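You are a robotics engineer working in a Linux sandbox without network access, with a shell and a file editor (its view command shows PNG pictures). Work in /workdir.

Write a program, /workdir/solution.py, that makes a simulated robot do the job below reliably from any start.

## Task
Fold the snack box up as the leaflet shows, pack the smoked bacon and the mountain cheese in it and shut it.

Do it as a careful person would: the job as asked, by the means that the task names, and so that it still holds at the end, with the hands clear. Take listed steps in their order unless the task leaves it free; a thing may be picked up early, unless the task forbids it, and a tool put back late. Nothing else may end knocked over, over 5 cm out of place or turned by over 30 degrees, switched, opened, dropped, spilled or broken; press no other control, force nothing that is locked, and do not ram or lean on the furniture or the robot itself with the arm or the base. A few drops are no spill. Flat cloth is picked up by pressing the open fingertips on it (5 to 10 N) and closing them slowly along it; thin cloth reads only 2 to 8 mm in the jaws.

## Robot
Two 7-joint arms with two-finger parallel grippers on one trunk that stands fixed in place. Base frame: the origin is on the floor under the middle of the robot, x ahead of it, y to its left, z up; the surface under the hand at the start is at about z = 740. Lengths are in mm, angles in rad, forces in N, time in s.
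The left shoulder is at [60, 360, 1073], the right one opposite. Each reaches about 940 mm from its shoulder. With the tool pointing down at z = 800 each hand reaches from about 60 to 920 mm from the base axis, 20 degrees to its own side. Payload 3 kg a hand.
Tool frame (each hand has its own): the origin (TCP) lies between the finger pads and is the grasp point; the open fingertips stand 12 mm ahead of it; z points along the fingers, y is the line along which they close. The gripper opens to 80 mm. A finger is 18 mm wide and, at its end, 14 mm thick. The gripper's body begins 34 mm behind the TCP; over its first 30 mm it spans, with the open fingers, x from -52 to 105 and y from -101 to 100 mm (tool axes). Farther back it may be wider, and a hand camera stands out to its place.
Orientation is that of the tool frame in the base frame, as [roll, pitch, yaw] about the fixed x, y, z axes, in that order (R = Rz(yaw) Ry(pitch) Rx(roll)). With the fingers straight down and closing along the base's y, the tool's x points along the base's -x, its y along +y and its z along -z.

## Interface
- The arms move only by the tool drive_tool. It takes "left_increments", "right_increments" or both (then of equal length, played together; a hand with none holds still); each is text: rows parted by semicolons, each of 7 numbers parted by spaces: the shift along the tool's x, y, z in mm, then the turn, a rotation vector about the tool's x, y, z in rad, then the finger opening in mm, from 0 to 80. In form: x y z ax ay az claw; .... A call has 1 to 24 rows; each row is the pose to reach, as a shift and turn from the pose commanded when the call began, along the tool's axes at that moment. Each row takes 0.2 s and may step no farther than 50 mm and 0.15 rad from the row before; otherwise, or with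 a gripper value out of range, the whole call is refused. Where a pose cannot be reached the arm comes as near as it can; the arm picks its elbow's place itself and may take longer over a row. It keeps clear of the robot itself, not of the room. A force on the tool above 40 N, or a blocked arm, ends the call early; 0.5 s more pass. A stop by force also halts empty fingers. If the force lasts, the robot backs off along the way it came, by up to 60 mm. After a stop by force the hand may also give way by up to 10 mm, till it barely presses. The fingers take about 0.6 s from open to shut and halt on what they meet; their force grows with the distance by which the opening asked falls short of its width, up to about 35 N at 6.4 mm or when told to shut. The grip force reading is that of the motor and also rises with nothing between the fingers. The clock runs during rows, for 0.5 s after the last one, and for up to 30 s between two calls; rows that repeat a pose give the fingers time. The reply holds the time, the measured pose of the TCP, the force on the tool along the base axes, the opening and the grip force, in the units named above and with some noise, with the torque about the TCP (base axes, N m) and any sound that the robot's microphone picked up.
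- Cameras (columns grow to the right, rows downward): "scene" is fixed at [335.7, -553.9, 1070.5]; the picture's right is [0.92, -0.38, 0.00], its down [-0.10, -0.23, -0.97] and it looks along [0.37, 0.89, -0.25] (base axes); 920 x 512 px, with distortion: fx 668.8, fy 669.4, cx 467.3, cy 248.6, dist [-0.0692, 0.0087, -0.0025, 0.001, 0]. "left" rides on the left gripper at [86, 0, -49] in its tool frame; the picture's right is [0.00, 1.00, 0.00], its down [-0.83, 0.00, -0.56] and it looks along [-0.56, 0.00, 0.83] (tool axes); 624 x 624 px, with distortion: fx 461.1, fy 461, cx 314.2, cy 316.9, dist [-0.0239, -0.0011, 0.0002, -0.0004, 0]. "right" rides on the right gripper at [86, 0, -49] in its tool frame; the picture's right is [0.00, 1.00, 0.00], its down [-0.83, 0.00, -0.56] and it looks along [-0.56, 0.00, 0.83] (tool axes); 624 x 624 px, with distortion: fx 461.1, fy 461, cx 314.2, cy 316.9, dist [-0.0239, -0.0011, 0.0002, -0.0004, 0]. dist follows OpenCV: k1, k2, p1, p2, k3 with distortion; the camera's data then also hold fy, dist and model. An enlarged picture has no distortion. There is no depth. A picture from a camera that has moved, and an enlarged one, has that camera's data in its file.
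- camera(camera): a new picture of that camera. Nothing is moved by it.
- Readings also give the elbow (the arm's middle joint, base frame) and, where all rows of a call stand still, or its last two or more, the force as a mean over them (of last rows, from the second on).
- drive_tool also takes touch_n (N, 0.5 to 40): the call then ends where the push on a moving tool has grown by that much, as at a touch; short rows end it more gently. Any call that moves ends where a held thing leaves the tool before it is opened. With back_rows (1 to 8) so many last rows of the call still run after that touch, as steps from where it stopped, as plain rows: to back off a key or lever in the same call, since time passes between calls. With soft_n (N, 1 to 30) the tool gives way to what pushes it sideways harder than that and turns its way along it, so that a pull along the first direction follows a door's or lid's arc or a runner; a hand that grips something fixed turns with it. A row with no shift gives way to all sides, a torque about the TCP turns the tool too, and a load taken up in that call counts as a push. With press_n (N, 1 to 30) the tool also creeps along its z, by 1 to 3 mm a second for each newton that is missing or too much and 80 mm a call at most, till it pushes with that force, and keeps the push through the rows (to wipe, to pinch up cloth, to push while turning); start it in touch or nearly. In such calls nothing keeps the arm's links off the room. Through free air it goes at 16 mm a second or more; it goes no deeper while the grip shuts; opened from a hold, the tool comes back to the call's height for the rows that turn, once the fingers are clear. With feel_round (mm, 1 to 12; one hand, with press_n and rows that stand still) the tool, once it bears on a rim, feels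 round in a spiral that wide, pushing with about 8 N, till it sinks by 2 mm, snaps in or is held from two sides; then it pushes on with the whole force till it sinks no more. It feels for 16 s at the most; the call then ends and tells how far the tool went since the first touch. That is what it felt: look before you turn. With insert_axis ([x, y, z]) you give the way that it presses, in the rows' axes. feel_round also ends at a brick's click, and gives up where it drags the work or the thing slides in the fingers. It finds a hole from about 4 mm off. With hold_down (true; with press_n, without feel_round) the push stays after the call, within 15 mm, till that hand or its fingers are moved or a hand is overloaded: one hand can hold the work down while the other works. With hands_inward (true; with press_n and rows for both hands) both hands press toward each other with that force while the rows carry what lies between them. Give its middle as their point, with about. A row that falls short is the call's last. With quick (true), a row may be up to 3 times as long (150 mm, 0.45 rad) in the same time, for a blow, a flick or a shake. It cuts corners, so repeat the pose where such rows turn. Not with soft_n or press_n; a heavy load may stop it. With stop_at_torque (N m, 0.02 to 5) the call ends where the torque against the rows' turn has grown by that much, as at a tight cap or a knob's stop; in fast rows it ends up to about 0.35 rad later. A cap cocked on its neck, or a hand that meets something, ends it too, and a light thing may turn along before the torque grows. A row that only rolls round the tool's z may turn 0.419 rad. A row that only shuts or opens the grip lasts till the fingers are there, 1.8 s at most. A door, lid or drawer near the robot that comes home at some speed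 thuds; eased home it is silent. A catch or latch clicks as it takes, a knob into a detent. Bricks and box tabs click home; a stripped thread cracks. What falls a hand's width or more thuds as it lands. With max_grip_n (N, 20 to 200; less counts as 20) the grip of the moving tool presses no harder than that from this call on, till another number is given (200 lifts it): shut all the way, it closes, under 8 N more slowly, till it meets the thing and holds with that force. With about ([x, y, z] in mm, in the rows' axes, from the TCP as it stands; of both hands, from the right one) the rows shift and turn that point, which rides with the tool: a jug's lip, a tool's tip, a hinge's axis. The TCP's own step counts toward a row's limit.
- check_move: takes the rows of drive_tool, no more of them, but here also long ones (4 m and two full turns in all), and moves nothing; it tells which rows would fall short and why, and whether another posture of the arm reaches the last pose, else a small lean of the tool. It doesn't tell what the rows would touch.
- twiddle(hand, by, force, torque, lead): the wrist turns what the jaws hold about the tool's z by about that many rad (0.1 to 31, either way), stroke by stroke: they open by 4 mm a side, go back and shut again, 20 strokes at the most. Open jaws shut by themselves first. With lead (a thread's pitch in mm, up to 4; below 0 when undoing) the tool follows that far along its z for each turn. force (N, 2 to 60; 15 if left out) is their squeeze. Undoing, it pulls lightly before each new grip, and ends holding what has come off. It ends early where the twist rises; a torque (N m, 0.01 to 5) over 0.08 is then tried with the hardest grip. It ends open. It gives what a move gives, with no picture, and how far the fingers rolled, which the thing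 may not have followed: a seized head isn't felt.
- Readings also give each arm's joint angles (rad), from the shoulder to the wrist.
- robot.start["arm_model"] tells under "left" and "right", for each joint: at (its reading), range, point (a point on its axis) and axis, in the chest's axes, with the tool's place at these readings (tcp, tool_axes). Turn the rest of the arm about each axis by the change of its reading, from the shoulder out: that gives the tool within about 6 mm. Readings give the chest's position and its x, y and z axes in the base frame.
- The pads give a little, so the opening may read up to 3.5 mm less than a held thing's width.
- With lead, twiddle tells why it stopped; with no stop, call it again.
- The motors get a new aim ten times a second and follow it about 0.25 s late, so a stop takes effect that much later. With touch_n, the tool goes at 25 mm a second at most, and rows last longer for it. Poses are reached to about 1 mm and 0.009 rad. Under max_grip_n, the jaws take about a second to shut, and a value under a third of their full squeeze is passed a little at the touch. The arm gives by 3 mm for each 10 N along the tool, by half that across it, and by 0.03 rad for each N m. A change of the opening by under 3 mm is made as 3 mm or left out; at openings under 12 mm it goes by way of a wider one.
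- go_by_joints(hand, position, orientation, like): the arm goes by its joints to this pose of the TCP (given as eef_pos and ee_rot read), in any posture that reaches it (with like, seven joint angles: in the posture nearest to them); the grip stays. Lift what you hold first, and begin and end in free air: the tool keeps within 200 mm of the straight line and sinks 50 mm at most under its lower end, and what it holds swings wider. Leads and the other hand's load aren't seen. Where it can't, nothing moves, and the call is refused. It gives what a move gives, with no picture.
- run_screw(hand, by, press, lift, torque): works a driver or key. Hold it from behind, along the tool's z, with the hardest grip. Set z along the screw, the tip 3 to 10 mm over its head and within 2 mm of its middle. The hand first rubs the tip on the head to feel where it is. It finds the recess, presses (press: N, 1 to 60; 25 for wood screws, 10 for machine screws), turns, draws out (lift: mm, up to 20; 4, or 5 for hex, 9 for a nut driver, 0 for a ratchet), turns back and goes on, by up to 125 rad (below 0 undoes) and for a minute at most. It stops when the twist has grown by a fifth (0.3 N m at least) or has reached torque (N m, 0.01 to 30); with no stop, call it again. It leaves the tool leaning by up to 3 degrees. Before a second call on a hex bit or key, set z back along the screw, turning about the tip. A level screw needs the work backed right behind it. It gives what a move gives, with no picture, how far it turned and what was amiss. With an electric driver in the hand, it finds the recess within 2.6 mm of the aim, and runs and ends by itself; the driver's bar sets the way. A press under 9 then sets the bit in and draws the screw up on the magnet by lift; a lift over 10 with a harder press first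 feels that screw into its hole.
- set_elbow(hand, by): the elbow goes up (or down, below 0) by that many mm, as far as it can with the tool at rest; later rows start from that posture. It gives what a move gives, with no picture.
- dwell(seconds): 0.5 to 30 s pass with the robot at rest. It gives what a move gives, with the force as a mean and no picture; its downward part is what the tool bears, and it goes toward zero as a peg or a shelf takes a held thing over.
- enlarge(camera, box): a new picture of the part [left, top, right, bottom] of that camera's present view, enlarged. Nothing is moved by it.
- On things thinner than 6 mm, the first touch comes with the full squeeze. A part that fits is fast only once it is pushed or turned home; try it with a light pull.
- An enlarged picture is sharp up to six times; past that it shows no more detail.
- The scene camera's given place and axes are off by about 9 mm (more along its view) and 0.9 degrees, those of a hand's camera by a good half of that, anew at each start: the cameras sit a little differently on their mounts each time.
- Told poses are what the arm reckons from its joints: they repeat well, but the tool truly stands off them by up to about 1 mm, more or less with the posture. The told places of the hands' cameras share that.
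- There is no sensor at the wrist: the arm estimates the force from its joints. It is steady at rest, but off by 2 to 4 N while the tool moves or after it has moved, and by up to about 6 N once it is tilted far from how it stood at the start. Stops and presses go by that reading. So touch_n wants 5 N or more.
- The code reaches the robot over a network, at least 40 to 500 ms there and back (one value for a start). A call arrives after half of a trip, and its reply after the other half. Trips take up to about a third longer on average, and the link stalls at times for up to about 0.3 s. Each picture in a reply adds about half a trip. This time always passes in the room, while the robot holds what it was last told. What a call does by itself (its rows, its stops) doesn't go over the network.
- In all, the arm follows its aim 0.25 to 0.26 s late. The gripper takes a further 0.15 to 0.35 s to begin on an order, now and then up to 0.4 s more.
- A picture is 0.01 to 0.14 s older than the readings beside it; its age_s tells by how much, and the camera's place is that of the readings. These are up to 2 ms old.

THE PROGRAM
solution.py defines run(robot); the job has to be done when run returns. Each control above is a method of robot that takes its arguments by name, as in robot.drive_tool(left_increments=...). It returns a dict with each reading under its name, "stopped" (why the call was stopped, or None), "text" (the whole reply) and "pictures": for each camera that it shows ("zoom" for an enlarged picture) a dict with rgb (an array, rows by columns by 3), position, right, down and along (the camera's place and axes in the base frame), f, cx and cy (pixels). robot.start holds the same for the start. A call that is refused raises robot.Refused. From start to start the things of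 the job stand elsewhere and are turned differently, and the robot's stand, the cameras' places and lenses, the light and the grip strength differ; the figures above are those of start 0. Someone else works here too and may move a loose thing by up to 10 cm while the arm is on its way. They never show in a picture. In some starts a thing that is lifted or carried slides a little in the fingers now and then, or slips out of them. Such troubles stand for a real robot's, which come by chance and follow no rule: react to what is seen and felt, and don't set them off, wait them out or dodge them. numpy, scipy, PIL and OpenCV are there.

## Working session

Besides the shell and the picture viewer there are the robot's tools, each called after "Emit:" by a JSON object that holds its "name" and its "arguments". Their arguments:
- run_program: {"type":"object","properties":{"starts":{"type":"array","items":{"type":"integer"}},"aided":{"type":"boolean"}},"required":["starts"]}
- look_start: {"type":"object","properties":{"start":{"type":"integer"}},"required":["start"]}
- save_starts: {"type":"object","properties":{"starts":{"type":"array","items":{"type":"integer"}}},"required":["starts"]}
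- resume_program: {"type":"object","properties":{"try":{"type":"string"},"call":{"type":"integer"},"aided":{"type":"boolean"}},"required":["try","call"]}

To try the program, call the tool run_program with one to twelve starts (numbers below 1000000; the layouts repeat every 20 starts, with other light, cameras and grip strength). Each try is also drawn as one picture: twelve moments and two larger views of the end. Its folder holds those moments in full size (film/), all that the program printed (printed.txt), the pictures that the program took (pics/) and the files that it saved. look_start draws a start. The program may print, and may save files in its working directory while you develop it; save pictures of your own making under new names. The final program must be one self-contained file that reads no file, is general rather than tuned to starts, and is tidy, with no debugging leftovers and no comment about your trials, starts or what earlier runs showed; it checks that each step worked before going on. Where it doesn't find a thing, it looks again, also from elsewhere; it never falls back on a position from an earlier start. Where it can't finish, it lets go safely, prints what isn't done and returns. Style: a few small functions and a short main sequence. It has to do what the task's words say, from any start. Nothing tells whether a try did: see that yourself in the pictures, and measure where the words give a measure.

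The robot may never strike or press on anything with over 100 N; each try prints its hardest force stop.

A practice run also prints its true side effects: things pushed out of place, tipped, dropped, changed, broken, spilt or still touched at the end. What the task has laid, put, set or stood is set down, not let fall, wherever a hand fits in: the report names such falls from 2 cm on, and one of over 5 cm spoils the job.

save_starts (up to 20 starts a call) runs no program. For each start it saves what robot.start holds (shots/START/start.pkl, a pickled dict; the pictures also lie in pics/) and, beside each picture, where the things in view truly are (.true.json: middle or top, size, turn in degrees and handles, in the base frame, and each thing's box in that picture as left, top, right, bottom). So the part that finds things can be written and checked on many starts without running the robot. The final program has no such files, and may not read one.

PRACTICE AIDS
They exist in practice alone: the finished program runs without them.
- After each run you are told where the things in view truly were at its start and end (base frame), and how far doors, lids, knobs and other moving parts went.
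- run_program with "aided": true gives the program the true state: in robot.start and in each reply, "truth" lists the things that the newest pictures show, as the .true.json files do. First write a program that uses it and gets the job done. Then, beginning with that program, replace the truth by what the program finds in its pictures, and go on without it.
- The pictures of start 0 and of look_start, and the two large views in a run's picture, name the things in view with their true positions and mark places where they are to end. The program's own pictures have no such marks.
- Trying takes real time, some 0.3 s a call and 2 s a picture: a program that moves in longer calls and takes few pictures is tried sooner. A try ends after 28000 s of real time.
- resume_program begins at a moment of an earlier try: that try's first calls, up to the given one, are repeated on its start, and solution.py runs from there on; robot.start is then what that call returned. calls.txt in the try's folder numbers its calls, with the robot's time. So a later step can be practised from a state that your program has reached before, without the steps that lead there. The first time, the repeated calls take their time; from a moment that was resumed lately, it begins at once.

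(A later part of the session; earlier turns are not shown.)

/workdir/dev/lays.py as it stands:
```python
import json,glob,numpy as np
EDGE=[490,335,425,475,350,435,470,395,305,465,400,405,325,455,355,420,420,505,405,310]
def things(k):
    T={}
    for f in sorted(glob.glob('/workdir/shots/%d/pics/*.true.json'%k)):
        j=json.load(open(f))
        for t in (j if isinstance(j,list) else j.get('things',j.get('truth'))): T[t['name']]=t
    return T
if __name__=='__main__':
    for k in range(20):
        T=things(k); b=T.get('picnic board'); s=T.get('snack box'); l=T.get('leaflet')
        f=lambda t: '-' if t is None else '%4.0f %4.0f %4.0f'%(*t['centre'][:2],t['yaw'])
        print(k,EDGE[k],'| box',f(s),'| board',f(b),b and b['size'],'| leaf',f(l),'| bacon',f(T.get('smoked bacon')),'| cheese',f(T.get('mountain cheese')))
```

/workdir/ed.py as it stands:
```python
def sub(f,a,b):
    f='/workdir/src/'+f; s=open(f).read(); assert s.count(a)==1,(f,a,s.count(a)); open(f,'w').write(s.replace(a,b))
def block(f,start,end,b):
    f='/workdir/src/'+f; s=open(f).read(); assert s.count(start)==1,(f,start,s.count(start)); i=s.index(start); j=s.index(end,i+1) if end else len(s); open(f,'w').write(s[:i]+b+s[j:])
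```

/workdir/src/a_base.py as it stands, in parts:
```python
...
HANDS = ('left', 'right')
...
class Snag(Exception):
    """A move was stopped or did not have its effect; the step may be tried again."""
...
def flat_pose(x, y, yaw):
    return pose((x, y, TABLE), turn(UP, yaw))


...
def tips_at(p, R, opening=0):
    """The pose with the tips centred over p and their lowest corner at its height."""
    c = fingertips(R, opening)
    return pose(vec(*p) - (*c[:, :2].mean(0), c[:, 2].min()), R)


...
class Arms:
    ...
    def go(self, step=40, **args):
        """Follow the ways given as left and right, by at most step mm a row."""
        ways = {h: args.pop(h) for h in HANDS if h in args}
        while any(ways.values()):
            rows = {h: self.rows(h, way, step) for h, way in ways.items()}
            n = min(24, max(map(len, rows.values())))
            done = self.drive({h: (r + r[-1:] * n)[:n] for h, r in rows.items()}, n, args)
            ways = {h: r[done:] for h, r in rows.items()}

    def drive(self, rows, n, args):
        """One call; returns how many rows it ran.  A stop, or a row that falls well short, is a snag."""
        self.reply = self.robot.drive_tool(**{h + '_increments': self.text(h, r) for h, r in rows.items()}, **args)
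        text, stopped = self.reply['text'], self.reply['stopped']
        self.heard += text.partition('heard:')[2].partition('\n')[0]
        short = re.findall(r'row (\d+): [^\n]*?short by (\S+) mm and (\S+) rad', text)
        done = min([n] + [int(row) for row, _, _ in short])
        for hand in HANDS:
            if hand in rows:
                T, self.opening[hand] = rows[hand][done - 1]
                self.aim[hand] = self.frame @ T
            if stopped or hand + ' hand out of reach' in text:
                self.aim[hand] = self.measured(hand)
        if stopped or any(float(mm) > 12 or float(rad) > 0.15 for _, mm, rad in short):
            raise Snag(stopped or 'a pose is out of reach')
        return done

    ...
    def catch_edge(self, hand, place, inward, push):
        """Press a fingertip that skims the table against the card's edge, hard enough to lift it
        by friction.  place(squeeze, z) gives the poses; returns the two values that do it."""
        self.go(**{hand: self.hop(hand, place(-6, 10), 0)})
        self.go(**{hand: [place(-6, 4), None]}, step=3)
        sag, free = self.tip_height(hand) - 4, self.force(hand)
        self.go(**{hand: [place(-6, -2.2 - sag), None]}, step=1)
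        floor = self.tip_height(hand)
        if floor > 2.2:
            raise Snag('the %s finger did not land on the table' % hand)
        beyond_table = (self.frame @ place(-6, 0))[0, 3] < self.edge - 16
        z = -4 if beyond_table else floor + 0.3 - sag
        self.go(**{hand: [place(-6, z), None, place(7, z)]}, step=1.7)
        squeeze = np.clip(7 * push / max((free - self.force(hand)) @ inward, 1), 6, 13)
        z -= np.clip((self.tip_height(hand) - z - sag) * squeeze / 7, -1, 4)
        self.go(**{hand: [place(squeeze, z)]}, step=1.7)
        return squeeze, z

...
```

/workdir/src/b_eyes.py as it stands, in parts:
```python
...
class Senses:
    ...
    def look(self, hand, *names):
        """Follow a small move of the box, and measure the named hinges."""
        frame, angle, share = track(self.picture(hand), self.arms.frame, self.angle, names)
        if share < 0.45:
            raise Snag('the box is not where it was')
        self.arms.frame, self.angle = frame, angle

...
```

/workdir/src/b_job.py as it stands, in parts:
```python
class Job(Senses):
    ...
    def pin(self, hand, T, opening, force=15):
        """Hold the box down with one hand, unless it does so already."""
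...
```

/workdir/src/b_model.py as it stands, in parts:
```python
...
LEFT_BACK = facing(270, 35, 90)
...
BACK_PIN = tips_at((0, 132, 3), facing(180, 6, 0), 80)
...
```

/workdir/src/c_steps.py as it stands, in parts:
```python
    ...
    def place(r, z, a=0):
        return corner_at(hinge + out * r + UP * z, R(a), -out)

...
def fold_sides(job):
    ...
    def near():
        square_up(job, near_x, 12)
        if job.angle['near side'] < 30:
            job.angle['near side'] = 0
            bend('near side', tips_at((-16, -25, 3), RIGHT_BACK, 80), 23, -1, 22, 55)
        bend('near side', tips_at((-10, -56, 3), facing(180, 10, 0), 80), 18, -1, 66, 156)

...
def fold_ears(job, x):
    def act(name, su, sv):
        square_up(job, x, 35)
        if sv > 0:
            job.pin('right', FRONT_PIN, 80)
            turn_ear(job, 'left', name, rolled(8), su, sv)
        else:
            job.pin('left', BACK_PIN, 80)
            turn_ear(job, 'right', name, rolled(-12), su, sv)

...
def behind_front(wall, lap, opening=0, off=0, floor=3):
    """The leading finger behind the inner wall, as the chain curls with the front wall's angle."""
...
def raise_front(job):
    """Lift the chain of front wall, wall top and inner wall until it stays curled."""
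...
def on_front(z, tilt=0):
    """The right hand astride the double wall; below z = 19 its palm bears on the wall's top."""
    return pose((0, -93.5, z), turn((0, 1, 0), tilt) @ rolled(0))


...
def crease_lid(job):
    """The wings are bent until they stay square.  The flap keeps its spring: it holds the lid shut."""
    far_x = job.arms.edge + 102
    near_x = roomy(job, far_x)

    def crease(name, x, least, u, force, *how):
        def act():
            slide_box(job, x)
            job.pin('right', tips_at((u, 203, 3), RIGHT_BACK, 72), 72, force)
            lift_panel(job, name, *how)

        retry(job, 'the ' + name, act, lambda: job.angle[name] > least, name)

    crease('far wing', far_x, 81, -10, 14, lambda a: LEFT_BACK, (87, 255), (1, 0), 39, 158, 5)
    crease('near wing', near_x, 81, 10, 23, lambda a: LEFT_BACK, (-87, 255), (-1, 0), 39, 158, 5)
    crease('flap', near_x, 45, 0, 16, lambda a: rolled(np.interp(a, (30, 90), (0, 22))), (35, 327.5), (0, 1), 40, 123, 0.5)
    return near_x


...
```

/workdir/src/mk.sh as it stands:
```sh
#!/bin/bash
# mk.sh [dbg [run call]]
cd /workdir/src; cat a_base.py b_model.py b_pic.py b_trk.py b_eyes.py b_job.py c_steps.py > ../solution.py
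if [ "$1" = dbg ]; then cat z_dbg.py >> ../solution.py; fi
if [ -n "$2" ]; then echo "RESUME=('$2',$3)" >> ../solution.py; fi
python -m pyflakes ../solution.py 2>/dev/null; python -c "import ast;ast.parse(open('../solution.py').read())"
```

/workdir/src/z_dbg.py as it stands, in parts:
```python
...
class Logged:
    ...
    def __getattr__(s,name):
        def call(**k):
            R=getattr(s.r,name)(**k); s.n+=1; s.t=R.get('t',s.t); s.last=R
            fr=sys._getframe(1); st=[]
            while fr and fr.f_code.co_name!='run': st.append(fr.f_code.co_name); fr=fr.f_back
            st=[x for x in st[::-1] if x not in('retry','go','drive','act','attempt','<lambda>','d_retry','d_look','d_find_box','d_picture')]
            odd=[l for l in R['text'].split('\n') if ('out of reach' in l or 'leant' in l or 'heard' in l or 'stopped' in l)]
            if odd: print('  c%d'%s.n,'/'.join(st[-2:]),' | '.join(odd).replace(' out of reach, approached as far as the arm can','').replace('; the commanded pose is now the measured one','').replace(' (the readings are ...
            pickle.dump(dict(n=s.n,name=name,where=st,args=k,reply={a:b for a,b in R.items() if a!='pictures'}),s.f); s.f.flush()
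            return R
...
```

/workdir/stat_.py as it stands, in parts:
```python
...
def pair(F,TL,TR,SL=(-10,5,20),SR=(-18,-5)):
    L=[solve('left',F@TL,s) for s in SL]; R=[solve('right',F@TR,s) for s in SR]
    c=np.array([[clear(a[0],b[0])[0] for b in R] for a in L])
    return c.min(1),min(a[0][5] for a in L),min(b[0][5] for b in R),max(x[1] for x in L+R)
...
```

```bash
cd /workdir && cat lifts.py; python lifts.py '06[01]_*' 2>&1 | cut -c1-170 | head -90
```

```text
import sys,glob,numpy as np; from calls import load
from scipy.spatial.transform import Rotation as Rot
sys.path.insert(0,'dev'); from arm import clear
def tip(r,h):
    R=Rot.from_euler('xyz',r[h+'_ee_rot']).as_matrix(); w=r[h+'_grip_width']/2+14
    return r[h+'_eef_pos'][2]+(np.array([(x,y,12) for x in(-9,9) for y in(-w,w)])@R.T)[:,2].min()-740
for run in sys.argv[1:]:
  for d in sorted(glob.glob('runs/'+run)):
    C=load(d+'/calls.pkl'); L=load(d+'/looks.pkl'); print(d)
    for i,c in enumerate(C):
        if c['where'][-2:]==['lift_panel','catch_edge'] and C[i-1]['where'][-1]!='catch_edge':
            g=[x['reply'] for x in C[i:i+9] if 'left_eef_pos' in x['reply']]
            nx=[l for l in L if l['call']>c['n']]; pv=[l for l in L if l['call']<c['n']][-1]
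            if not nx or not nx[0]['names']: continue
            nm=nx[0]['names'][0]; a=nx[0]['angle'][nm]; F=pv['prior'][0]
            f=lambda v:','.join('%.0f'%x for x in v)
            cl=min(clear(np.array(r['left_joint angles']),np.array(r['right_joint angles']))[0] for r in g)
            print('c%d %-9s x%.0f y%.0f ->%3.0f hold %s |'%(c['n'],nm,F[0,3],F[1,3],a,f(g[0]['right_contact_force'])),' '.join('%.0f/%.1f/%s'%(r['left_eef_pos'][0]-g[0]['left_eef_pos'][0],tip(r,'left'),f(np.array(r['left_contact_force'])[[0,2]])) for r in g[2:6]),'Rdx %.1f %s clr %.0f'%(g[5]['right_eef_pos'][0]-g[0]['right_eef_pos'][0],f(g[4]['right_contact_force']),cl))
runs/060_start0
c56 far side  x576 y270 -> 83 hold 0,4,16 | 0/-0.1/0,4 -10/1.5/10,0 -13/1.1/10,3 -19/21.1/9,-1 Rdx -2.9 -6,-2,19 clr 23
c76 near side x571 y270 -> 16 hold -0,1,16 | -0/-2.1/0,1 11/-4.0/-8,3 15/-4.0/-10,4 20/15.7/-7,-3 Rdx 3.2 4,-2,14 clr 1
c89 near side x578 y267 -> 21 hold 3,-2,15 | 1/-2.4/1,2 9/-3.8/-11,4 11/-4.1/-10,4 19/17.1/-3,-2 Rdx 1.1 7,-4,14 clr 3
c102 near side x583 y265 -> 18 hold 4,-3,15 | 0/-1.8/-1,1 10/-3.0/-10,5 12/-4.3/-12,7 19/16.1/-2,-2 Rdx 0.6 8,-5,13 clr 1
c130 near side x573 y268 -> 20 hold 0,3,14 | 0/-2.4/-0,1 10/-3.8/-11,5 12/-2.6/-11,5 19/17.8/-2,-2 Rdx 3.0 6,0,13 clr 4
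runs/060_start12
c45 far side  x424 y68 -> 60 hold 2,-1,20 | -0/0.3/1,7 -9/1.7/11,0 -11/1.0/15,1 -17/22.1/11,-1 Rdx -2.6 -4,-2,21 clr 2
c116 near side x491 y68 -> 16 hold 2,2,20 | 0/0.2/0,12 11/0.7/-6,3 16/0.4/-9,6 21/19.1/-6,-2 Rdx 2.0 5,-2,18 clr 13
c244 far wing  x413 y-71 -> 90 hold 3,-0,20 | 0/0.2/1,8 -9/1.6/10,3 -13/0.7/15,4 -18/18.0/12,0 Rdx -4.0 -4,-3,21 clr 23
c278 near wing x490 y-71 -> 17 hold 2,-0,17 | -0/0.1/2,10 10/0.6/-6,3 14/0.4/-9,4 18/16.5/-3,0 Rdx 2.9 7,-2,16 clr 6
runs/060_start17
c45 far side  x629 y162 -> 83 hold -1,1,15 | 0/-0.0/-3,2 -10/2.4/10,-3 -11/0.8/12,-2 -16/20.5/10,-4 Rdx -2.7 -6,-2,18 clr 22
c65 near side x626 y167 ->  0 hold -1,1,14 | -0/-2.6/0,-2 10/-4.6/-8,1 14/-4.4/-8,0 23/18.2/0,-0 Rdx 2.4 2,-2,14 clr 0
c78 near side x633 y161 -> 18 hold 2,-1,14 | 0/-2.2/-2,1 10/-4.2/-12,1 11/-4.3/-16,5 17/14.6/-6,-5 Rdx 1.2 6,-0,13 clr 3
c199 far wing  x613 y23 -> 89 hold -0,2,13 | 1/0.1/-3,5 -9/1.5/9,-1 -12/1.2/10,-2 -17/18.4/7,-3 Rdx -2.9 -7,-2,16 clr 23
c214 near wing x616 y24 ->  0 hold -4,1,14 | -0/-2.9/0,-1 11/-4.8/-5,-0 16/-4.4/-8,-2 22/14.6/-0,-1 Rdx 4.3 5,-0,13 clr 21
c229 near wing x611 y20 ->  0 hold 4,-1,12 | -0/-1.7/-0,-3 11/-3.9/-9,-1 15/-4.3/-13,7 19/10.2/-6,-5 Rdx 2.5 5,-3,12 clr 23
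c262 near wing x613 y23 ->  0 hold -2,2,14 | 0/-1.5/0,0 11/-4.3/-7,2 16/-4.5/-12,7 19/10.4/-5,-5 Rdx 3.6 5,-0,12 clr 23
c277 near wing x607 y20 -> 89 hold 4,-1,14 | -0/-2.5/1,1 10/-4.5/-9,3 14/-4.4/-11,3 18/12.3/-7,-5 Rdx 1.7 6,-2,14 clr 21
c310 flap      x614 y23 -> 63 hold 1,1,13 | -0/0.2/-1,4 0/1.0/2,1 0/1.0/2,1 1/17.6/0,-1 Rdx 0.3 -2,-5,15 clr 14
runs/060_start3
c56 far side  x575 y254 -> 83 hold -1,3,14 | 0/0.0/0,5 -10/1.7/11,-1 -11/0.9/14,-1 -16/21.4/11,-4 Rdx -2.1 -7,-0,16 clr 23
c76 near side x574 y256 ->  0 hold -2,5,15 | 0/1.2/2,1 -0/100.3/1,-1 142/130.8/1,0 142/130.5/1,0 Rdx 0.3 -0,1,-1 clr -6
c92 near side x572 y251 -> 18 hold 0,4,14 | 0/-2.7/2,0 10/-3.2/-7,2 14/-3.2/-8,0 19/17.8/-4,-3 Rdx 3.3 3,2,12 clr -4
c215 far wing  x561 y114 -> 88 hold -1,4,14 | 0/0.2/-1,4 -9/1.8/11,-0 -13/1.0/17,-0 -18/17.8/12,-2 Rdx -3.0 -8,-0,16 clr 22
c230 near wing x564 y114 ->  0 hold -2,4,14 | 0/-2.3/2,0 12/-4.0/-6,2 16/-4.2/-10,3 20/11.9/-4,-4 Rdx 6.0 5,1,12 clr 22
c245 near wing x558 y110 -> 90 hold 3,-0,14 | 0/-1.7/2,1 11/-4.4/-8,1 14/-4.4/-9,0 18/12.0/-6,-6 Rdx 2.0 6,-1,12 clr 20
c278 flap      x563 y115 -> 64 hold -0,2,13 | 0/0.2/1,4 0/1.2/3,-1 0/0.8/2,1 0/18.6/2,-0 Rdx 0.2 -2,-2,14 clr 11
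runs/060_start6
c45 far side  x575 y111 ->  0 hold 0,2,19 | 0/0.2/-0,3 -9/2.6/9,-1 -11/1.2/1,-1 -11/99.9/1,-2 Rdx -2.3 0,1,2 clr 70
c62 far side  x570 y110 -> 82 hold 2,3,19 | 0/0.0/-0,4 -10/1.8/9,-1 -13/1.0/15,0 -18/20.9/11,-4 Rdx -3.7 -6,-1,22 clr 23
c83 near side x566 y110 -> 18 hold -0,4,18 | -1/-1.9/0,-0 10/-3.3/-8,-0 13/-3.4/-11,3 18/16.5/-5,-6 Rdx 3.0 6,2,16 clr 1
c205 far wing  x564 y-28 -> 87 hold 2,2,17 | -0/0.0/1,4 -10/0.9/10,-2 -13/1.0/13,-2 -18/17.9/10,-4 Rdx -3.6 -5,-0,20 clr 23
c220 near wing x564 y-27 -> 72 hold -4,2,19 | -0/-1.3/0,0 11/-3.4/-5,-0 15/-3.6/-12,6 20/10.3/-5,-6 Rdx 6.0 5,2,16 clr 1
c262 flap      x563 y-28 -> 64 hold 2,4,16 | 0/0.4/-1,5 0/1.2/1,-2 0/0.7/2,-0 1/18.9/1,-2 Rdx -0.5 -2,-3,18 clr 13
runs/060_start8
c56 far side  x427 y300 -> 84 hold 1,2,16 | 0/-0.1/-2,9 -10/0.5/8,1 -13/0.9/13,1 -18/21.3/7,-2 Rdx -3.4 -7,-2,18 clr 24
c86 near side x493 y302 ->  4 hold -3,2,16 | -0/-0.1/1,10 11/0.9/-10,3 14/0.4/-11,6 22/21.8/-2,0 Rdx 3.3 2,-0,12 clr 11
c99 near side x500 y300 -> 17 hold 2,-2,15 | -0/-0.1/-1,9 10/-0.1/-10,2 11/0.1/-11,2 17/20.0/-7,-4 Rdx 0.8 2,-2,14 clr 8
c225 far wing  x414 y161 -> 88 hold -1,3,13 | 0/-0.3/-1,8 -10/1.2/8,1 -13/0.5/12,4 -18/17.1/10,-2 Rdx -4.0 -8,-3,15 clr 24
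c258 near wing x490 y161 ->  0 hold 0,0,11 | 0/0.2/-3,9 11/0.7/-9,2 15/0.5/-10,4 21/18.0/-2,1 Rdx 3.5 5,-2,10 clr 24
c273 near wing x483 y157 ->  0 hold 3,-3,12 | 0/0.0/-3,13 10/0.4/-9,4 15/0.1/-12,4 21/17.6/-1,1 Rdx 1.2 4,-5,10 clr 20
c306 near wing x490 y161 ->  0 hold -2,2,13 | 1/0.3/-0,9 11/0.5/-8,5 15/0.6/-10,4 20/18.5/1,1 Rdx 3.3 2,-1,14 clr 25
c321 near wing x482 y158 ->  0 hold 2,-0,14 | 1/-0.0/-2,9 11/0.1/-11,2 12/-0.0/-12,4 19/18.1/-1,0 Rdx 0.8 3,-1,14 clr 20
c354 near wing x490 y161 ->  0 hold -2,-2,13 | -0/-0.0/-1,11 10/0.4/-10,2 13/0.5/-10,4 19/17.7/-2,1 Rdx 3.0 0,-3,14 clr 25
runs/061_start0
c56 far side  x575 y270 -> 83 hold -1,2,15 | -0/-0.2/-2,8 -10/-0.3/10,2 -12/1.3/10,1 -17/20.9/8,-1 Rdx -2.2 -5,-2,15 clr 29
c196 far wing  x564 y132 -> 89 hold 2,2,10 | -0/-0.3/-1,7 -10/0.3/10,1 -12/1.2/12,2 -17/17.4/8,-1 Rdx -3.5 -7,-1,13 clr 17
c216 near wing x564 y134 -> 92 hold 2,4,19 | -0/-2.4/0,2 9/-3.7/-11,7 9/-3.7/-12,8 14/12.1/-8,-2 Rdx 2.0 4,2,17 clr 16
c236 flap      x563 y131 -> 65 hold 0,1,13 | 0/0.1/-1,5 1/0.9/2,0 1/0.7/4,1 1/19.2/2,-0 Rdx 0.3 -1,-6,16 clr 6
runs/061_start12
c45 far side  x424 y132 -> 84 hold 2,0,18 | 0/0.1/-1,7 -10/1.1/8,1 -13/1.3/14,0 -18/21.7/9,-1 Rdx -2.7 -5,-4,19 clr 30
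c75 near side x491 y131 ->  1 hold 3,2,27 | 0/0.3/0,9 9/0.8/-9,4 12/0.7/-11,4 12/1.0/0,2 Rdx 2.0 4,-0,28 clr 19
c216 far wing  x414 y-71 -> 91 hold 2,1,15 | -0/0.3/-1,12 -9/1.4/9,3 -12/0.9/14,3 -17/18.0/11,0 Rdx -3.7 -5,-2,17 clr 16
c249 near wing x490 y-70 -> 92 hold 4,1,24 | 0/0.0/0,9 9/1.0/-11,5 10/1.0/-14,9 14/16.0/-8,-1 Rdx 0.9 7,2,24 clr 13
c269 flap      x488 y-71 -> 64 hold 1,1,16 | 1/0.4/-1,7 1/1.3/1,2 2/1.0/2,4 1/17.4/2,2 Rdx 0.2 -1,-6,17 clr 5
runs/061_start19
c45 far side  x429 y232 -> 83 hold -0,2,15 | -0/0.6/-1,9 -10/2.0/9,-0 -14/0.9/14,3 -20/21.4/11,-2 Rdx -2.8 -6,-3,16 clr 29
c196 far wing  x414 y92 -> 90 hold 1,0,14 | 1/0.4/-1,10 -10/1.0/10,2 -12/1.8/13,1 -17/18.1/8,-2 Rdx -3.4 -4,-3,13 clr 15
c229 near wing x490 y91 ->  0 hold -0,4,20 | -0/0.8/2,1 1/99.3/2,1 1/99.1/2,1 148/128.9/0,0 Rdx 0.1 1,-1,-0 clr 29
c245 near wing x490 y91 -> 92 hold 1,1,23 | -0/0.2/0,14 9/0.6/-10,5 10/0.7/-12,5 14/16.9/-9,-1 Rdx 0.9 2,1,22 clr 16
c265 flap      x488 y90 -> 64 hold 2,3,12 | -0/0.5/-3,8 0/1.2/1,1 1/1.3/3,1 0/19.6/3,0 Rdx -0.1 -2,-5,15 clr 9
runs/061_start5
c45 far side  x572 y133 -> 84 hold -1,-1,12 | 0/0.1/-1,5 -10/1.8/11,0 -10/1.4/13,1 -16/22.2/9,-2 Rdx -2.7 -5,-3,13 clr 27
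c186 far wing  x563 y-77 -> 88 hold 5,1,15 | 0/-0.0/-1,8 -10/1.7/9,1 -12/0.6/14,2 -16/17.4/11,-1 Rdx -3.0 -5,-4,17 clr 15
c206 near wing x564 y-77 -> 92 hold 2,-0,20 | -0/-2.0/-0,1 9/-4.4/-10,2 12/-4.5/-13,3 16/11.9/-8,-3 Rdx 2.4 5,1,19 clr 15
c226 flap      x562 y-80 -> 64 hold 1,2,15 | 0/0.4/-2,6 1/1.6/-0,2 1/1.6/-0,4 1/17.7/2,-1 Rdx -0.1 0,-5,14 clr 9
Traceback (most recent call last):
  File "/workdir/lifts.py", line 9, in <module>
    C=load(d+'/calls.pkl'); L=load(d+'/looks.pkl'); print(d)
  File "/workdir/calls.py", line 6, in load
    with open(f,'rb') as h:
         ~~~~^^^^^^^^
FileNotFoundError: [Errno 2] No such file or directory: 'runs/061_start8/calls.pkl'
```

```bash
cd /workdir && cat stat_.py worst.py; sed -n 1,80p dev/arm.py
```

```text
import sys,numpy as np
sys.path.insert(0,'/workdir/dev'); from arm import *
exec(''.join(open('/workdir/src/%s.py'%n).read() for n in ('a_base','b_model')))
from lays import things
np.set_printoptions(precision=1,suppress=True,linewidth=220)
EDGE=dict(enumerate([461,320,410,459,335,420,461,380,311,450,385,390,311,440,340,405,405,511,390,295]))
def side(k):
    b=things(k)['picnic board']; return at(flat_pose(*b['centre'][:2],b['yaw']),[(x,y,0) for x in (-75,75) for y in (-95,95)])[:,1].max()
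def solve(h,G,sw):
    """posture with q6>=0 branch, by continuation from straight down"""
    A=ARM[h]; q=np.array([0,.3,0,2.,0,.8,0.2]); T0=A.tool(q)
    for s in np.linspace(0,1,7)[1:]: q,e=A.ik(between(T0,G,s),q,sw*s,25)
    if q[5]<0:
        q2=q.copy(); q2[5]*=-1; q2[4]-=np.pi*np.sign(q[4]); q2[6]-=np.pi*np.sign(q[6]+.8); q2,e2=A.ik(G,q2,sw)
        if e2<2: q,e=q2,e2
    return q,e
def pair(F,TL,TR,SL=(-10,5,20),SR=(-18,-5)):
    L=[solve('left',F@TL,s) for s in SL]; R=[solve('right',F@TR,s) for s in SR]
    c=np.array([[clear(a[0],b[0])[0] for b in R] for a in L])
    return c.min(1),min(a[0][5] for a in L),min(b[0][5] for b in R),max(x[1] for x in L+R)
if __name__=='__main__':
    print({k:(EDGE[k],round(side(k))) for k in range(20)})
import sys,glob,numpy as np; from calls import load
sys.path.insert(0,'dev'); from arm import clear,ARM
np.set_printoptions(precision=1,suppress=True,linewidth=220)
lim=float(sys.argv[2]) if len(sys.argv)>2 else 12
for d in sorted(glob.glob('runs/'+sys.argv[1])):
    C=[c for c in load(d+'/calls.pkl') if 'left_eef_pos' in c['reply'] and c['name']!='camera']; S=load(d+'/states.pkl'); print(d); G={}
    for c in C:
        r=c['reply']; ql,qr=np.array(r['left_joint angles']),np.array(r['right_joint angles']); cl=clear(ql,qr)
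        w=[s['what'] for s in S if s['n']<c['n'] and s['what'][:3] not in('squ','sli')]; k=(w[-1] if w else '', c['where'][-1] if c['where'][-1]!='catch_edge' else 'lift_panel')
        if k not in G or cl[0]<G[k][0][0]: G[k]=(cl,c['n'],ql,qr,r)
    for k,(cl,n,ql,qr,r) in G.items():
        if cl[0]<lim: print(' %-20s %-12s c%d clr %.0f(%d,%d)'%(*k,n,*cl),'L',np.int32(r['left_eef_pos']),'q5,6 %.1f %.1f sw %.0f'%(ql[4],ql[5],ARM['left'].swivel(ql)),'R',np.int32(r['right_eef_pos']),'q5,6 %.1f %.1f sw %.0f'%(qr[4],qr[5],ARM['right'].swivel(qr)))
import numpy as np,pickle
from scipy.spatial.transform import Rotation as Rot
M=pickle.load(open('/workdir/shots/6/start.pkl','rb'))['arm_model']
CH=np.array([0,0,1073.])
def rv(a,t):
    K=np.array([[0,-a[2],a[1]],[a[2],0,-a[0]],[-a[1],a[0],0]]); return np.eye(3)+np.sin(t)*K+(1-np.cos(t))*K@K
class Arm:
    def __init__(s,h):
        m=M[h]; s.h=h; s.q0=np.array(m['at']); s.P=np.array(m['point'])+CH; s.Ax=np.array(m['axis']); s.Ax/=np.linalg.norm(s.Ax,axis=1)[:,None]
        s.lim=np.array(m['range']); s.T0=np.eye(4); s.T0[:3,3]=m['tcp']+CH; s.T0[:3,:3]=Rot.from_matrix(np.array(m['tool_axes']).T).as_matrix()
        P,Ax=s.P,s.Ax; W=P[4]; a5=Ax[4]*np.sign(Ax[4]@(W-P[3])); a6=Ax[5]*(-1 if h=="left" else 1); z=s.T0[:3,2]
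        C=[(0,P[0]-[0,0,320],P[0],65),(2,P[1]-70*Ax[1],P[1]+70*Ax[1],60),(3,P[1],P[2],58),(4,P[3]-55*Ax[3],P[3]+55*Ax[3],58),(4,P[3],W-310*a5,58),(5,W-310*a5,W-225*a5,55),
           (5,W-210*a5+45*a6,W-60*a5+95*a6,34),(5,W+30*a6,W+88*a6,48),(6,W-5*a6,W+20*a6,48),(6,W,P[6]-107*z,45),(6,P[6]-120*z,P[6]-40*z,45)]
        s.S=[];
        for k,a,b,r in C:
            for t in np.linspace(0,1,max(2,int(np.linalg.norm(b-a)/15)+1)): s.S.append((k,*(a+(b-a)*t),r))
        t=lambda p: s.T0[:3,:3]@p+s.T0[:3,3]
        H=[(0,y,zz,31) for y in np.linspace(-72,72,11) for zz in (-63,-85)]+[(-34,y,zz,19) for y in (-12,12) for zz in (-60,-80)]+[(90,0,-60,24),(65,0,-72,9),(50,0,-80,9),(40,0,-85,9),(40,0,-128,28)]
        for x,y,zz,r in H: s.S.append((7,*t([x,y,zz]),r))
        s.S=np.array(s.S); s.k=s.S[:,0].astype(int)
    def fk(s,q):
        Ts=[np.eye(4)]
        for i in range(7):
            R=rv(s.Ax[i],q[i]-s.q0[i]); D=np.eye(4); D[:3,:3]=R; D[:3,3]=s.P[i]-R@s.P[i]; Ts.append(Ts[-1]@D)
        return np.array(Ts)
    def tool(s,q): return s.fk(q)[7]@s.T0
    def swivel(s,q,Ts=None):
        Ts=s.fk(q) if Ts is None else Ts; e=Ts[3,:3,:3]@s.P[3]+Ts[3,:3,3]-s.P[0]; w=Ts[4,:3,:3]@s.P[4]+Ts[4,:3,3]-s.P[0]
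        w/=np.linalg.norm(w); l=np.cross([0,0,1],w); l/=np.linalg.norm(l); return np.degrees(np.arctan2(e@l,e@np.cross(w,l)))
    def ik(s,G,q,sw=None,it=60):
        q=q.copy()
        for n in range(it):
            Ts=s.fk(q); T=Ts[7]@s.T0
            e=np.r_[(G[:3,3]-T[:3,3])/300,Rot.from_matrix(G[:3,:3]@T[:3,:3].T).as_rotvec()]
            a=np.einsum('kij,kj->ki',Ts[:7,:3,:3],s.Ax); p=np.einsum('kij,kj->ki',Ts[:7,:3,:3],s.P)+Ts[:7,:3,3]
            J=np.c_[np.cross(a,T[:3,3]-p)/300,a].T
            if sw is not None:
                s0=s.swivel(q,Ts); g=np.array([(s.swivel(q+1e-4*np.eye(7)[i])-s0)/1e-4 if i<4 else 0 for i in range(7)])*np.pi/180
                J=np.r_[J,.1*g[None]]; e=np.r_[e,.1*np.radians(sw-s0)]
            if np.abs(e).max()<3e-4: break
            d=J.T@np.linalg.solve(J@J.T+1e-4*np.eye(len(e)),e); d*=min(1,.25/np.abs(d).max())
            q=np.clip(q+d,s.lim[:,0],s.lim[:,1])
        T=s.tool(q); return q,np.linalg.norm(G[:3,3]-T[:3,3])+300*Rot.from_matrix(G[:3,:3]@T[:3,:3].T).magnitude()
    def spheres(s,q):
        Ts=s.fk(q)[s.k]; return np.einsum('kij,kj->ki',Ts[:,:3,:3],s.S[:,1:4])+Ts[:,:3,3],s.S[:,4]
ARM={h:Arm(h) for h in ('left','right')}
def clear(ql,qr):
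    a,ra=ARM['left'].spheres(ql); b,rb=ARM['right'].spheres(qr); D=np.linalg.norm(a[:,None]-b[None],axis=2)-ra[:,None]-rb[None]
    i,j=np.unravel_index(D.argmin(),D.shape); return D[i,j],ARM['left'].k[i],ARM['right'].k[j]
```

```bash
cd /workdir && python - <<'E'
from ed import *
block('a_base.py','        ways = {h: args.pop(h) for h in HANDS if h in args}\n','    def drive(self','''        ways = {h: self.rows(h, args.pop(h), step) for h in HANDS if h in args}
        for _ in range(12):
            rows = {h: self.rows(h, way, 45) for h, way in ways.items()}
            n = min(24, max(map(len, rows.values())))
            done = self.drive({h: (r + r[-1:] * n)[:n] for h, r in rows.items()}, n, args)
            ways = {h: r[done:] for h, r in rows.items()}
            if not any(ways.values()):
                return
        raise Snag('a pose is out of reach')

''')
sub('a_base.py',"[place(-6, -2.2 - sag), None]}, step=1)","[place(-6, -1.7 - sag), None]}, step=0.5)")
sub('c_steps.py',"RIGHT_BACK, 80), 23, -1, 22, 55)","RIGHT_BACK, 80), 21, -1, 22, 55)")
sub('c_steps.py',"near_x, 81, 10, 23,","near_x, 81, 10, 21,")
sub('c_steps.py',"""        job.pin('left', BACK_PIN, 80)
        raise_front(job)""","""        job.pin('left', tips_at((0, 125, 3), LEFT_BACK, 80), 80)
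        raise_front(job)""")
sub('b_eyes.py',"if share < 0.45:","if share < 0.5:")
sub('z_dbg.py',"            R=getattr(s.r,name)(**k); s.n+=1;","            if s.n>900: raise RuntimeError('too many calls')\n            R=getattr(s.r,name)(**k); s.n+=1;")
E
cat > /tmp/t.py <<'E'
import sys; sys.path.insert(0,'/workdir')
from stat_ import *
src=open('/workdir/src/c_steps.py').read(); exec(src)
for x,y in ((490,300),(490,232),(490,130),(575,270),(572,130),(625,160)):
    F=flat_pose(x,y,0)
    for nm,TL in (('vert',BACK_PIN),('lean',tips_at((0,125,3),LEFT_BACK,80))):
        print(x,y,nm,*[np.round(pair(F,TL,TR)[0]) for TR in (behind_front(20,12),behind_front(50,12),behind_front(92,12),on_front(12),on_front(70))])
E
python /tmp/t.py; python stat_.py
```

```text
490 300 vert [ 73. 115. 115.] [ 41.  93. 106.] [-3. 52. 54.] [14. 20. 20.] [ 1. 26. 26.]
490 300 lean [153. 153. 153.] [137. 137. 137.] [83. 83. 83.] [61. 61. 61.] [60. 60. 60.]
490 232 vert [ 79. 115. 115.] [ 48. 106. 106.] [ 5. 54. 54.] [20. 20. 20.] [ 7. 26. 26.]
490 232 lean [153. 153. 153.] [137. 137. 137.] [83. 83. 83.] [61. 61. 61.] [60. 60. 60.]
490 130 vert [ 95. 115. 115.] [ 65. 106. 106.] [15. 54. 54.] [20. 20. 20.] [23. 26. 26.]
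490 130 lean [153. 153. 153.] [137. 137. 137.] [83. 83. 83.] [61. 61. 61.] [60. 60. 60.]
575 270 vert [ 83. 115. 115.] [ 52.  93. 106.] [ 9. 52. 54.] [20. 20. 20.] [11. 26. 26.]
575 270 lean [153. 153. 153.] [137. 137. 137.] [83. 83. 83.] [61. 61. 61.] [60. 60. 60.]
572 130 vert [103. 115. 115.] [ 73. 106. 106.] [29. 54. 54.] [20. 20. 20.] [26. 26. 26.]
572 130 lean [153. 153. 153.] [137. 137. 137.] [83. 83. 83.] [61. 61. 61.] [60. 60. 60.]
625 160 vert [102. 115. 115.] [ 72. 106. 106.] [31. 54. 54.] [20. 20. 20.] [26. 26. 26.]
625 160 lean [153. 153. 153.] [137. 137. 137.] [83. 83. 83.] [61. 61. 61.] [60. 60. 60.]
{0: (461, 8), 1: (320, -42), 2: (410, -99), 3: (459, -5), 4: (335, 19), 5: (420, -198), 6: (461, -148), 7: (380, -178), 8: (311, 42), 9: (450, -188), 10: (385, -30), 11: (390, -171), 12: (311, -187), 13: (440, -130), 14: (340, -96), 15: (405, -129), 16: (405, -130), 17: (511, -99), 18: (390, -36), 19: (295, -26)}
```

```bash
cd /workdir && src/mk.sh dbg
```

```text
(no output)
```

Emit:
{"name": "run_program", "arguments": {"starts": [8,1,2,4,7,10,13,14], "aided": true}}

```text
start 8: the program ran to its end; ended at 580 s after 256 calls; force stops 0; side effects: none; picture: runs/062_start8/film.png
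truly, at the start (base frame, mm): snack box middle [484.0, 273.0, 741.0], turned 31.0 degrees; smoked bacon middle [544.0, -63.0, 757.0], turned -103.0 degrees; snack box inside top [483.0, 274.0, 743.0], turned 31.0 degrees; mountain cheese middle [454.0, -42.0, 757.0], turned -103.0 degrees; picnic board middle [499.0, -52.0, 744.0], turned -103.0 degrees; snack box right side middle [583.0, 332.0, 741.0], turned to 0.0 degrees (shut 90.0, open 0.0); snack box back wall middle [422.0, 377.0, 741.0], turned to -0.0 degrees (shut 90.0, open 0.0); snack box right back ear middle [522.0, 435.0, 741.0], turned to 0.0 degrees (shut 90.0, open 0.0); snack box left side middle [384.0, 214.0, 741.0], turned to 0.0 degrees (shut 90.0, open 0.0); snack box left back ear middle [323.0, 318.0, 741.0], turned to 0.0 degrees (shut 90.0, open 0.0); snack box front wall middle [545.0, 169.0, 741.0], turned to -0.0 degrees (shut 90.0, open 0.0); snack box lid middle [364.0, 476.0, 741.0], turned to -0.0 degrees (shut 90.0, open 0.0); snack box right front ear middle [646.0, 226.0, 741.0], turned to -0.0 degrees (shut 90.0, open 0.0); snack box right lid wing middle [453.0, 533.0, 741.0], turned to 0.0 degrees (shut 90.0, open 0.0); snack box wall top middle [559.0, 145.0, 741.0], turned to -0.0 degrees (shut 90.0, open 0.0); leaflet middle [784.0, 251.0, 873.0], turned -93.0 degrees
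truly, at the end (base frame, mm): snack box middle [488.0, 299.0, 742.0], turned 0.0 degrees; smoked bacon middle [544.0, -63.0, 757.0], turned -103.0 degrees; snack box inside top [488.0, 301.0, 743.0], turned 0.0 degrees; mountain cheese middle [454.0, -42.0, 757.0], turned -103.0 degrees; snack box inner wall middle [487.0, 127.0, 763.0], turned to -1.5 degrees (shut 90.0, open 0.0); snack box lid flap middle [489.0, 646.0, 742.0], turned to 0.0 degrees (shut 90.0, open 0.0); picnic board middle [499.0, -52.0, 744.0], turned -103.0 degrees; snack box wall top middle [487.0, 152.0, 752.0], turned to 14.8 degrees (shut 90.0, open 0.0); snack box front wall middle [487.0, 179.0, 746.0], turned to 10.4 degrees (shut 90.0, open 0.0); snack box right front ear middle [555.0, 202.0, 771.0], turned to 83.9 degrees (shut 90.0, open 0.0); snack box left front ear middle [421.0, 203.0, 770.0], turned to 84.9 degrees (shut 90.0, open 0.0); snack box lid middle [489.0, 535.0, 741.0], turned to 0.0 degrees (shut 90.0, open 0.0); snack box right lid wing middle [595.0, 538.0, 742.0], turned to 0.1 degrees (shut 90.0, open 0.0); snack box left lid wing middle [383.0, 539.0, 742.0], turned to 0.1 degrees (shut 90.0, open 0.0); snack box right side middle [584.0, 299.0, 765.0], turned to 78.9 degrees (shut 90.0, open 0.0); snack box left side middle [393.0, 299.0, 765.0], turned to 81.3 degrees (shut 90.0, open 0.0)
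truly, parts that move: snack box right side turns from 90 (shut) to 0 (open) degrees: 0 at the start, 0 to 142.3 on the way, 78.9 at the end; snack box back wall turns from 90 (shut) to 0 (open) degrees: -0 at the start, -0.2 to -0 on the way, -0 at the end; snack box right back ear turns from 90 (shut) to 0 (open) degrees: 0 at the start, -17.1 to 144.8 on the way, 83.4 at the end; snack box left side turns from 90 (shut) to 0 (open) degrees: 0 at the start, 0 to 146.5 on the way, 81.3 at the end; snack box left back ear turns from 90 (shut) to 0 (open) degrees: 0 at the start, -25 to 144.3 on the way, 83.7 at the end; snack box front wall turns from 90 (shut) to 0 (open) degrees: -0 at the start, -0.1 to 73.2 on the way, 10.4 at the end; snack box lid turns from 90 (shut) to 0 (open) degrees: -0 at the start, -0 to 0.2 on the way, 0 at the end; snack box right front ear turns from 90 (shut) to 0 (open) degrees: -0 at the start, -17.1 to 145.6 on the way, 83.9 at the end
 42 c27 edge 312 blank [483.8 273.2  30.5] board [499. -52.  75.]
 74 c38 #12 find 0.85 moved [5.2 3.4 5.1]
149 c68 #16 l 0.64 fs=83(83)
256 c109 #21 l 0.61 ns=85(86) nfe=0(-13)
  c112 park/straighten left hand: row 1
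273 c117 #22 l 0.78 nbe=-9(-11)
292 c124 #23 l 0.58 nbe=84(84)
295 c126 #24 l 0.77 fbe=-4(-5)
312 c132 #25 l 0.76 fbe=83(84)
326 c139 #26 r 0.73 ffe=-4(-5)
344 c145 #27 r 0.80 ffe=83(84)
347 c147 #28 r 0.80 nfe=-11(-13)
365 c154 #29 r 0.69 nfe=84(85)
  c165 fold_front/raise_front right hand: row 8 (row 8: the arm would meet the other arm; short by 8.0 mm and 0.0 rad)
  c166 fold_front/raise_front right hand: row 1 (row 1: the arm would meet the other arm; short by 16.0 mm and 0.0 rad)
the front wall: a pose is out of reach
  c167 fold_front/stand_back right hand: row 1 (row 1: the arm would meet the other arm; short by 11.0 mm and 0.0 rad)
  c168 fold_front/stand_back right hand: row 1 (row 1: the arm would meet the other arm; short by 23.0 mm and 0.0 rad)
408 c173 #31 find 0.58 moved [ 3.4 72.8  0.7] fw=0(40) wt=0(34)
428 c183 #33 find 0.61 moved [ 1.5 54.6 -0.4] wt=0(15)
460 c199 #36 r FAILED 0.40
the front wall: the box is not where it was
485 c211 #38 r FAILED 0.39
the front wall: the box is not where it was
510 c223 #40 r FAILED 0.40
the front wall: the box is not where it was
535 c235 #42 r FAILED 0.39
the front wall: the box is not where it was
560 c247 #44 r FAILED 0.40
the front wall: the box is not where it was
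Not done: the front wall, and all that follows it.
steps: fs c27, sub c27, ns c68, sub c68, nbe c109, fbe c124, ffe c132, nfe c145, fw c154, sub c173

start 1: the program ran to its end; ended at 833 s after 357 calls; force stops 1, the hardest at 42 N; side effects: none; picture: runs/062_start1/film.png
truly, at the start (base frame, mm): snack box middle [527.0, 232.0, 741.0], turned 21.0 degrees; smoked bacon middle [569.0, -127.0, 757.0], turned -37.0 degrees; snack box inside top [527.0, 233.0, 743.0], turned 21.0 degrees; mountain cheese middle [513.0, -200.0, 757.0], turned -37.0 degrees; snack box right side middle [635.0, 273.0, 741.0], turned to 0.0 degrees (shut 90.0, open 0.0); snack box right back ear middle [592.0, 385.0, 741.0], turned to 0.0 degrees (shut 90.0, open 0.0); snack box back wall middle [484.0, 344.0, 741.0], turned to -0.0 degrees (shut 90.0, open 0.0); snack box front wall middle [571.0, 119.0, 741.0], turned to -0.0 degrees (shut 90.0, open 0.0); snack box right front ear middle [679.0, 159.0, 741.0], turned to -0.0 degrees (shut 90.0, open 0.0); snack box left side middle [419.0, 190.0, 741.0], turned to 0.0 degrees (shut 90.0, open 0.0); snack box wall top middle [580.0, 93.0, 741.0], turned to -0.0 degrees (shut 90.0, open 0.0); snack box left back ear middle [377.0, 303.0, 741.0], turned to 0.0 degrees (shut 90.0, open 0.0); snack box lid middle [443.0, 452.0, 741.0], turned to -0.0 degrees (shut 90.0, open 0.0); snack box right lid wing middle [541.0, 493.0, 741.0], turned to 0.0 degrees (shut 90.0, open 0.0); snack box inner wall middle [590.0, 68.0, 741.0], turned to 0.0 degrees (shut 90.0, open 0.0); picnic board middle [541.0, -163.0, 744.0], turned -37.0 degrees
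truly, at the end (base frame, mm): snack box middle [530.0, 70.0, 741.0], turned -2.0 degrees; snack box inside top [530.0, 72.0, 743.0], turned -2.0 degrees; snack box wall top middle [527.0, -24.0, 790.0], turned to 88.6 degrees (shut 90.0, open 0.0); picnic board middle [541.0, -166.0, 744.0], turned -38.0 degrees; snack box front wall middle [527.0, -27.0, 766.0], turned to 89.4 degrees (shut 90.0, open 0.0); snack box inner wall middle [527.0, -20.0, 766.0], turned to 90.6 degrees (shut 90.0, open 0.0); snack box lid flap middle [527.0, -16.0, 766.0], turned to 89.0 degrees (shut 90.0, open 0.0); snack box left front ear middle [464.0, -21.0, 766.0], turned to 89.6 degrees (shut 90.0, open 0.0); snack box lid middle [530.0, 75.0, 787.0], turned to 91.2 degrees (shut 90.0, open 0.0); snack box left lid wing middle [445.0, 75.0, 769.0], turned to 94.0 degrees (shut 90.0, open 0.0); snack box right lid wing middle [617.0, 69.0, 769.0], turned to 91.3 degrees (shut 90.0, open 0.0); snack box left side middle [438.0, 73.0, 766.0], turned to 89.3 degrees (shut 90.0, open 0.0); snack box right side middle [622.0, 67.0, 766.0], turned to 89.3 degrees (shut 90.0, open 0.0); snack box back wall middle [534.0, 166.0, 766.0], turned to 90.1 degrees (shut 90.0, open 0.0); snack box left back ear middle [469.0, 166.0, 766.0], turned to 89.6 degrees (shut 90.0, open 0.0); red t-shirt middle [880.0, 614.0, 768.0], its own corners (two of the hem, then the upper outer ends) [[875.0, 554.0, 776.0], [855.0, 607.0, 741.0], [891.0, 667.0, 741.0], [917.0, 513.0, 755.0]], the middle of its top edge [940.0, 613.0, 743.0], 20% lying open
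truly, parts that move: snack box right side turns from 90 (shut) to 0 (open) degrees: 0 at the start, 0 to 142.7 on the way, 89.3 at the end; snack box right back ear turns from 90 (shut) to 0 (open) degrees: 0 at the start, -18.1 to 145.5 on the way, 89.6 at the end; snack box back wall turns from 90 (shut) to 0 (open) degrees: -0 at the start, -0.1 to 90.5 on the way, 90.1 at the end; snack box front wall turns from 90 (shut) to 0 (open) degrees: -0 at the start, -0 to 92.4 on the way, 89.4 at the end; snack box right front ear turns from 90 (shut) to 0 (open) degrees: -0 at the start, -18.2 to 145.5 on the way, 89.6 at the end; snack box left side turns from 90 (shut) to 0 (open) degrees: 0 at the start, 0 to 145.4 on the way, 89.3 at the end; snack box wall top turns from 90 (shut) to 0 (open) degrees: -0 at the start, -0.1 to 96.5 on the way, 88.6 at the end; snack box left back ear turns from 90 (shut) to 0 (open) degrees: 0 at the start, -23.5 to 142.4 on the way, 89.6 at the end
 40 c27 edge 361 blank [527.2 231.8  20.9] board [ 538. -163.  -39.]
 70 c37 #12 find 0.90 moved [4.9 1.7 3.9]
143 c67 #16 l 0.66 fs=83(84)
  c97 pin/straighten right hand: row 1
227 c102 #20 l 0.83 ERR [-2.6 -0.6 -0.1]
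250 c109 #21 l 0.66 moved [ 5.1 -0.8 -0.6] ns=86(85)
266 c116 #22 l 0.82 nbe=-9(-10)
284 c123 #23 l 0.63 nbe=82(83)
287 c125 #24 l 0.87 fbe=-6(-6)
304 c131 #25 l 0.79 fbe=83(84)
318 c138 #26 r 0.83 ffe=-5(-6)
335 c144 #27 r 0.82 ffe=83(84)
338 c146 #28 r 0.79 nfe=-11(-11)
356 c153 #29 r 0.66 nfe=84(85)
  c182 <genexpr>/press_tabs stopped in row 3 (right hand): the force on the tool passed its limit at 42 N
  c183 <genexpr>/press_tabs heard: click, click
506 c223 #35 l 0.76 fwg=91(91)
585 c256 #39 l 0.86 moved [ 8.8 -3.5 -1.8] nwg=17(19)
610 c265 #41 l 0.78 nwg=96(94)
653 c285 #43 l 0.90 f=62(63)
709 c309 #47 find 0.83 bw=24 l=3(4)
821 c353 #54 find 0.84 bw=90(90) l=91(91)
833 c357 #56 r 0.78 l=91(91)
The box is folded, packed and shut.
steps: fs c27, sub c27, ns c67, sub c67, nbe c109, fbe c123, ffe c131, nfe c144, fw c153, fw c191, sb c191, nw c223, sb c223, f c265, rl c285, pb c309, pc c322, sl c334

start 2: the program ran to its end; ended at 747 s after 324 calls; force stops 3, the hardest at 61 N; side effects: none; picture: runs/062_start2/film.png
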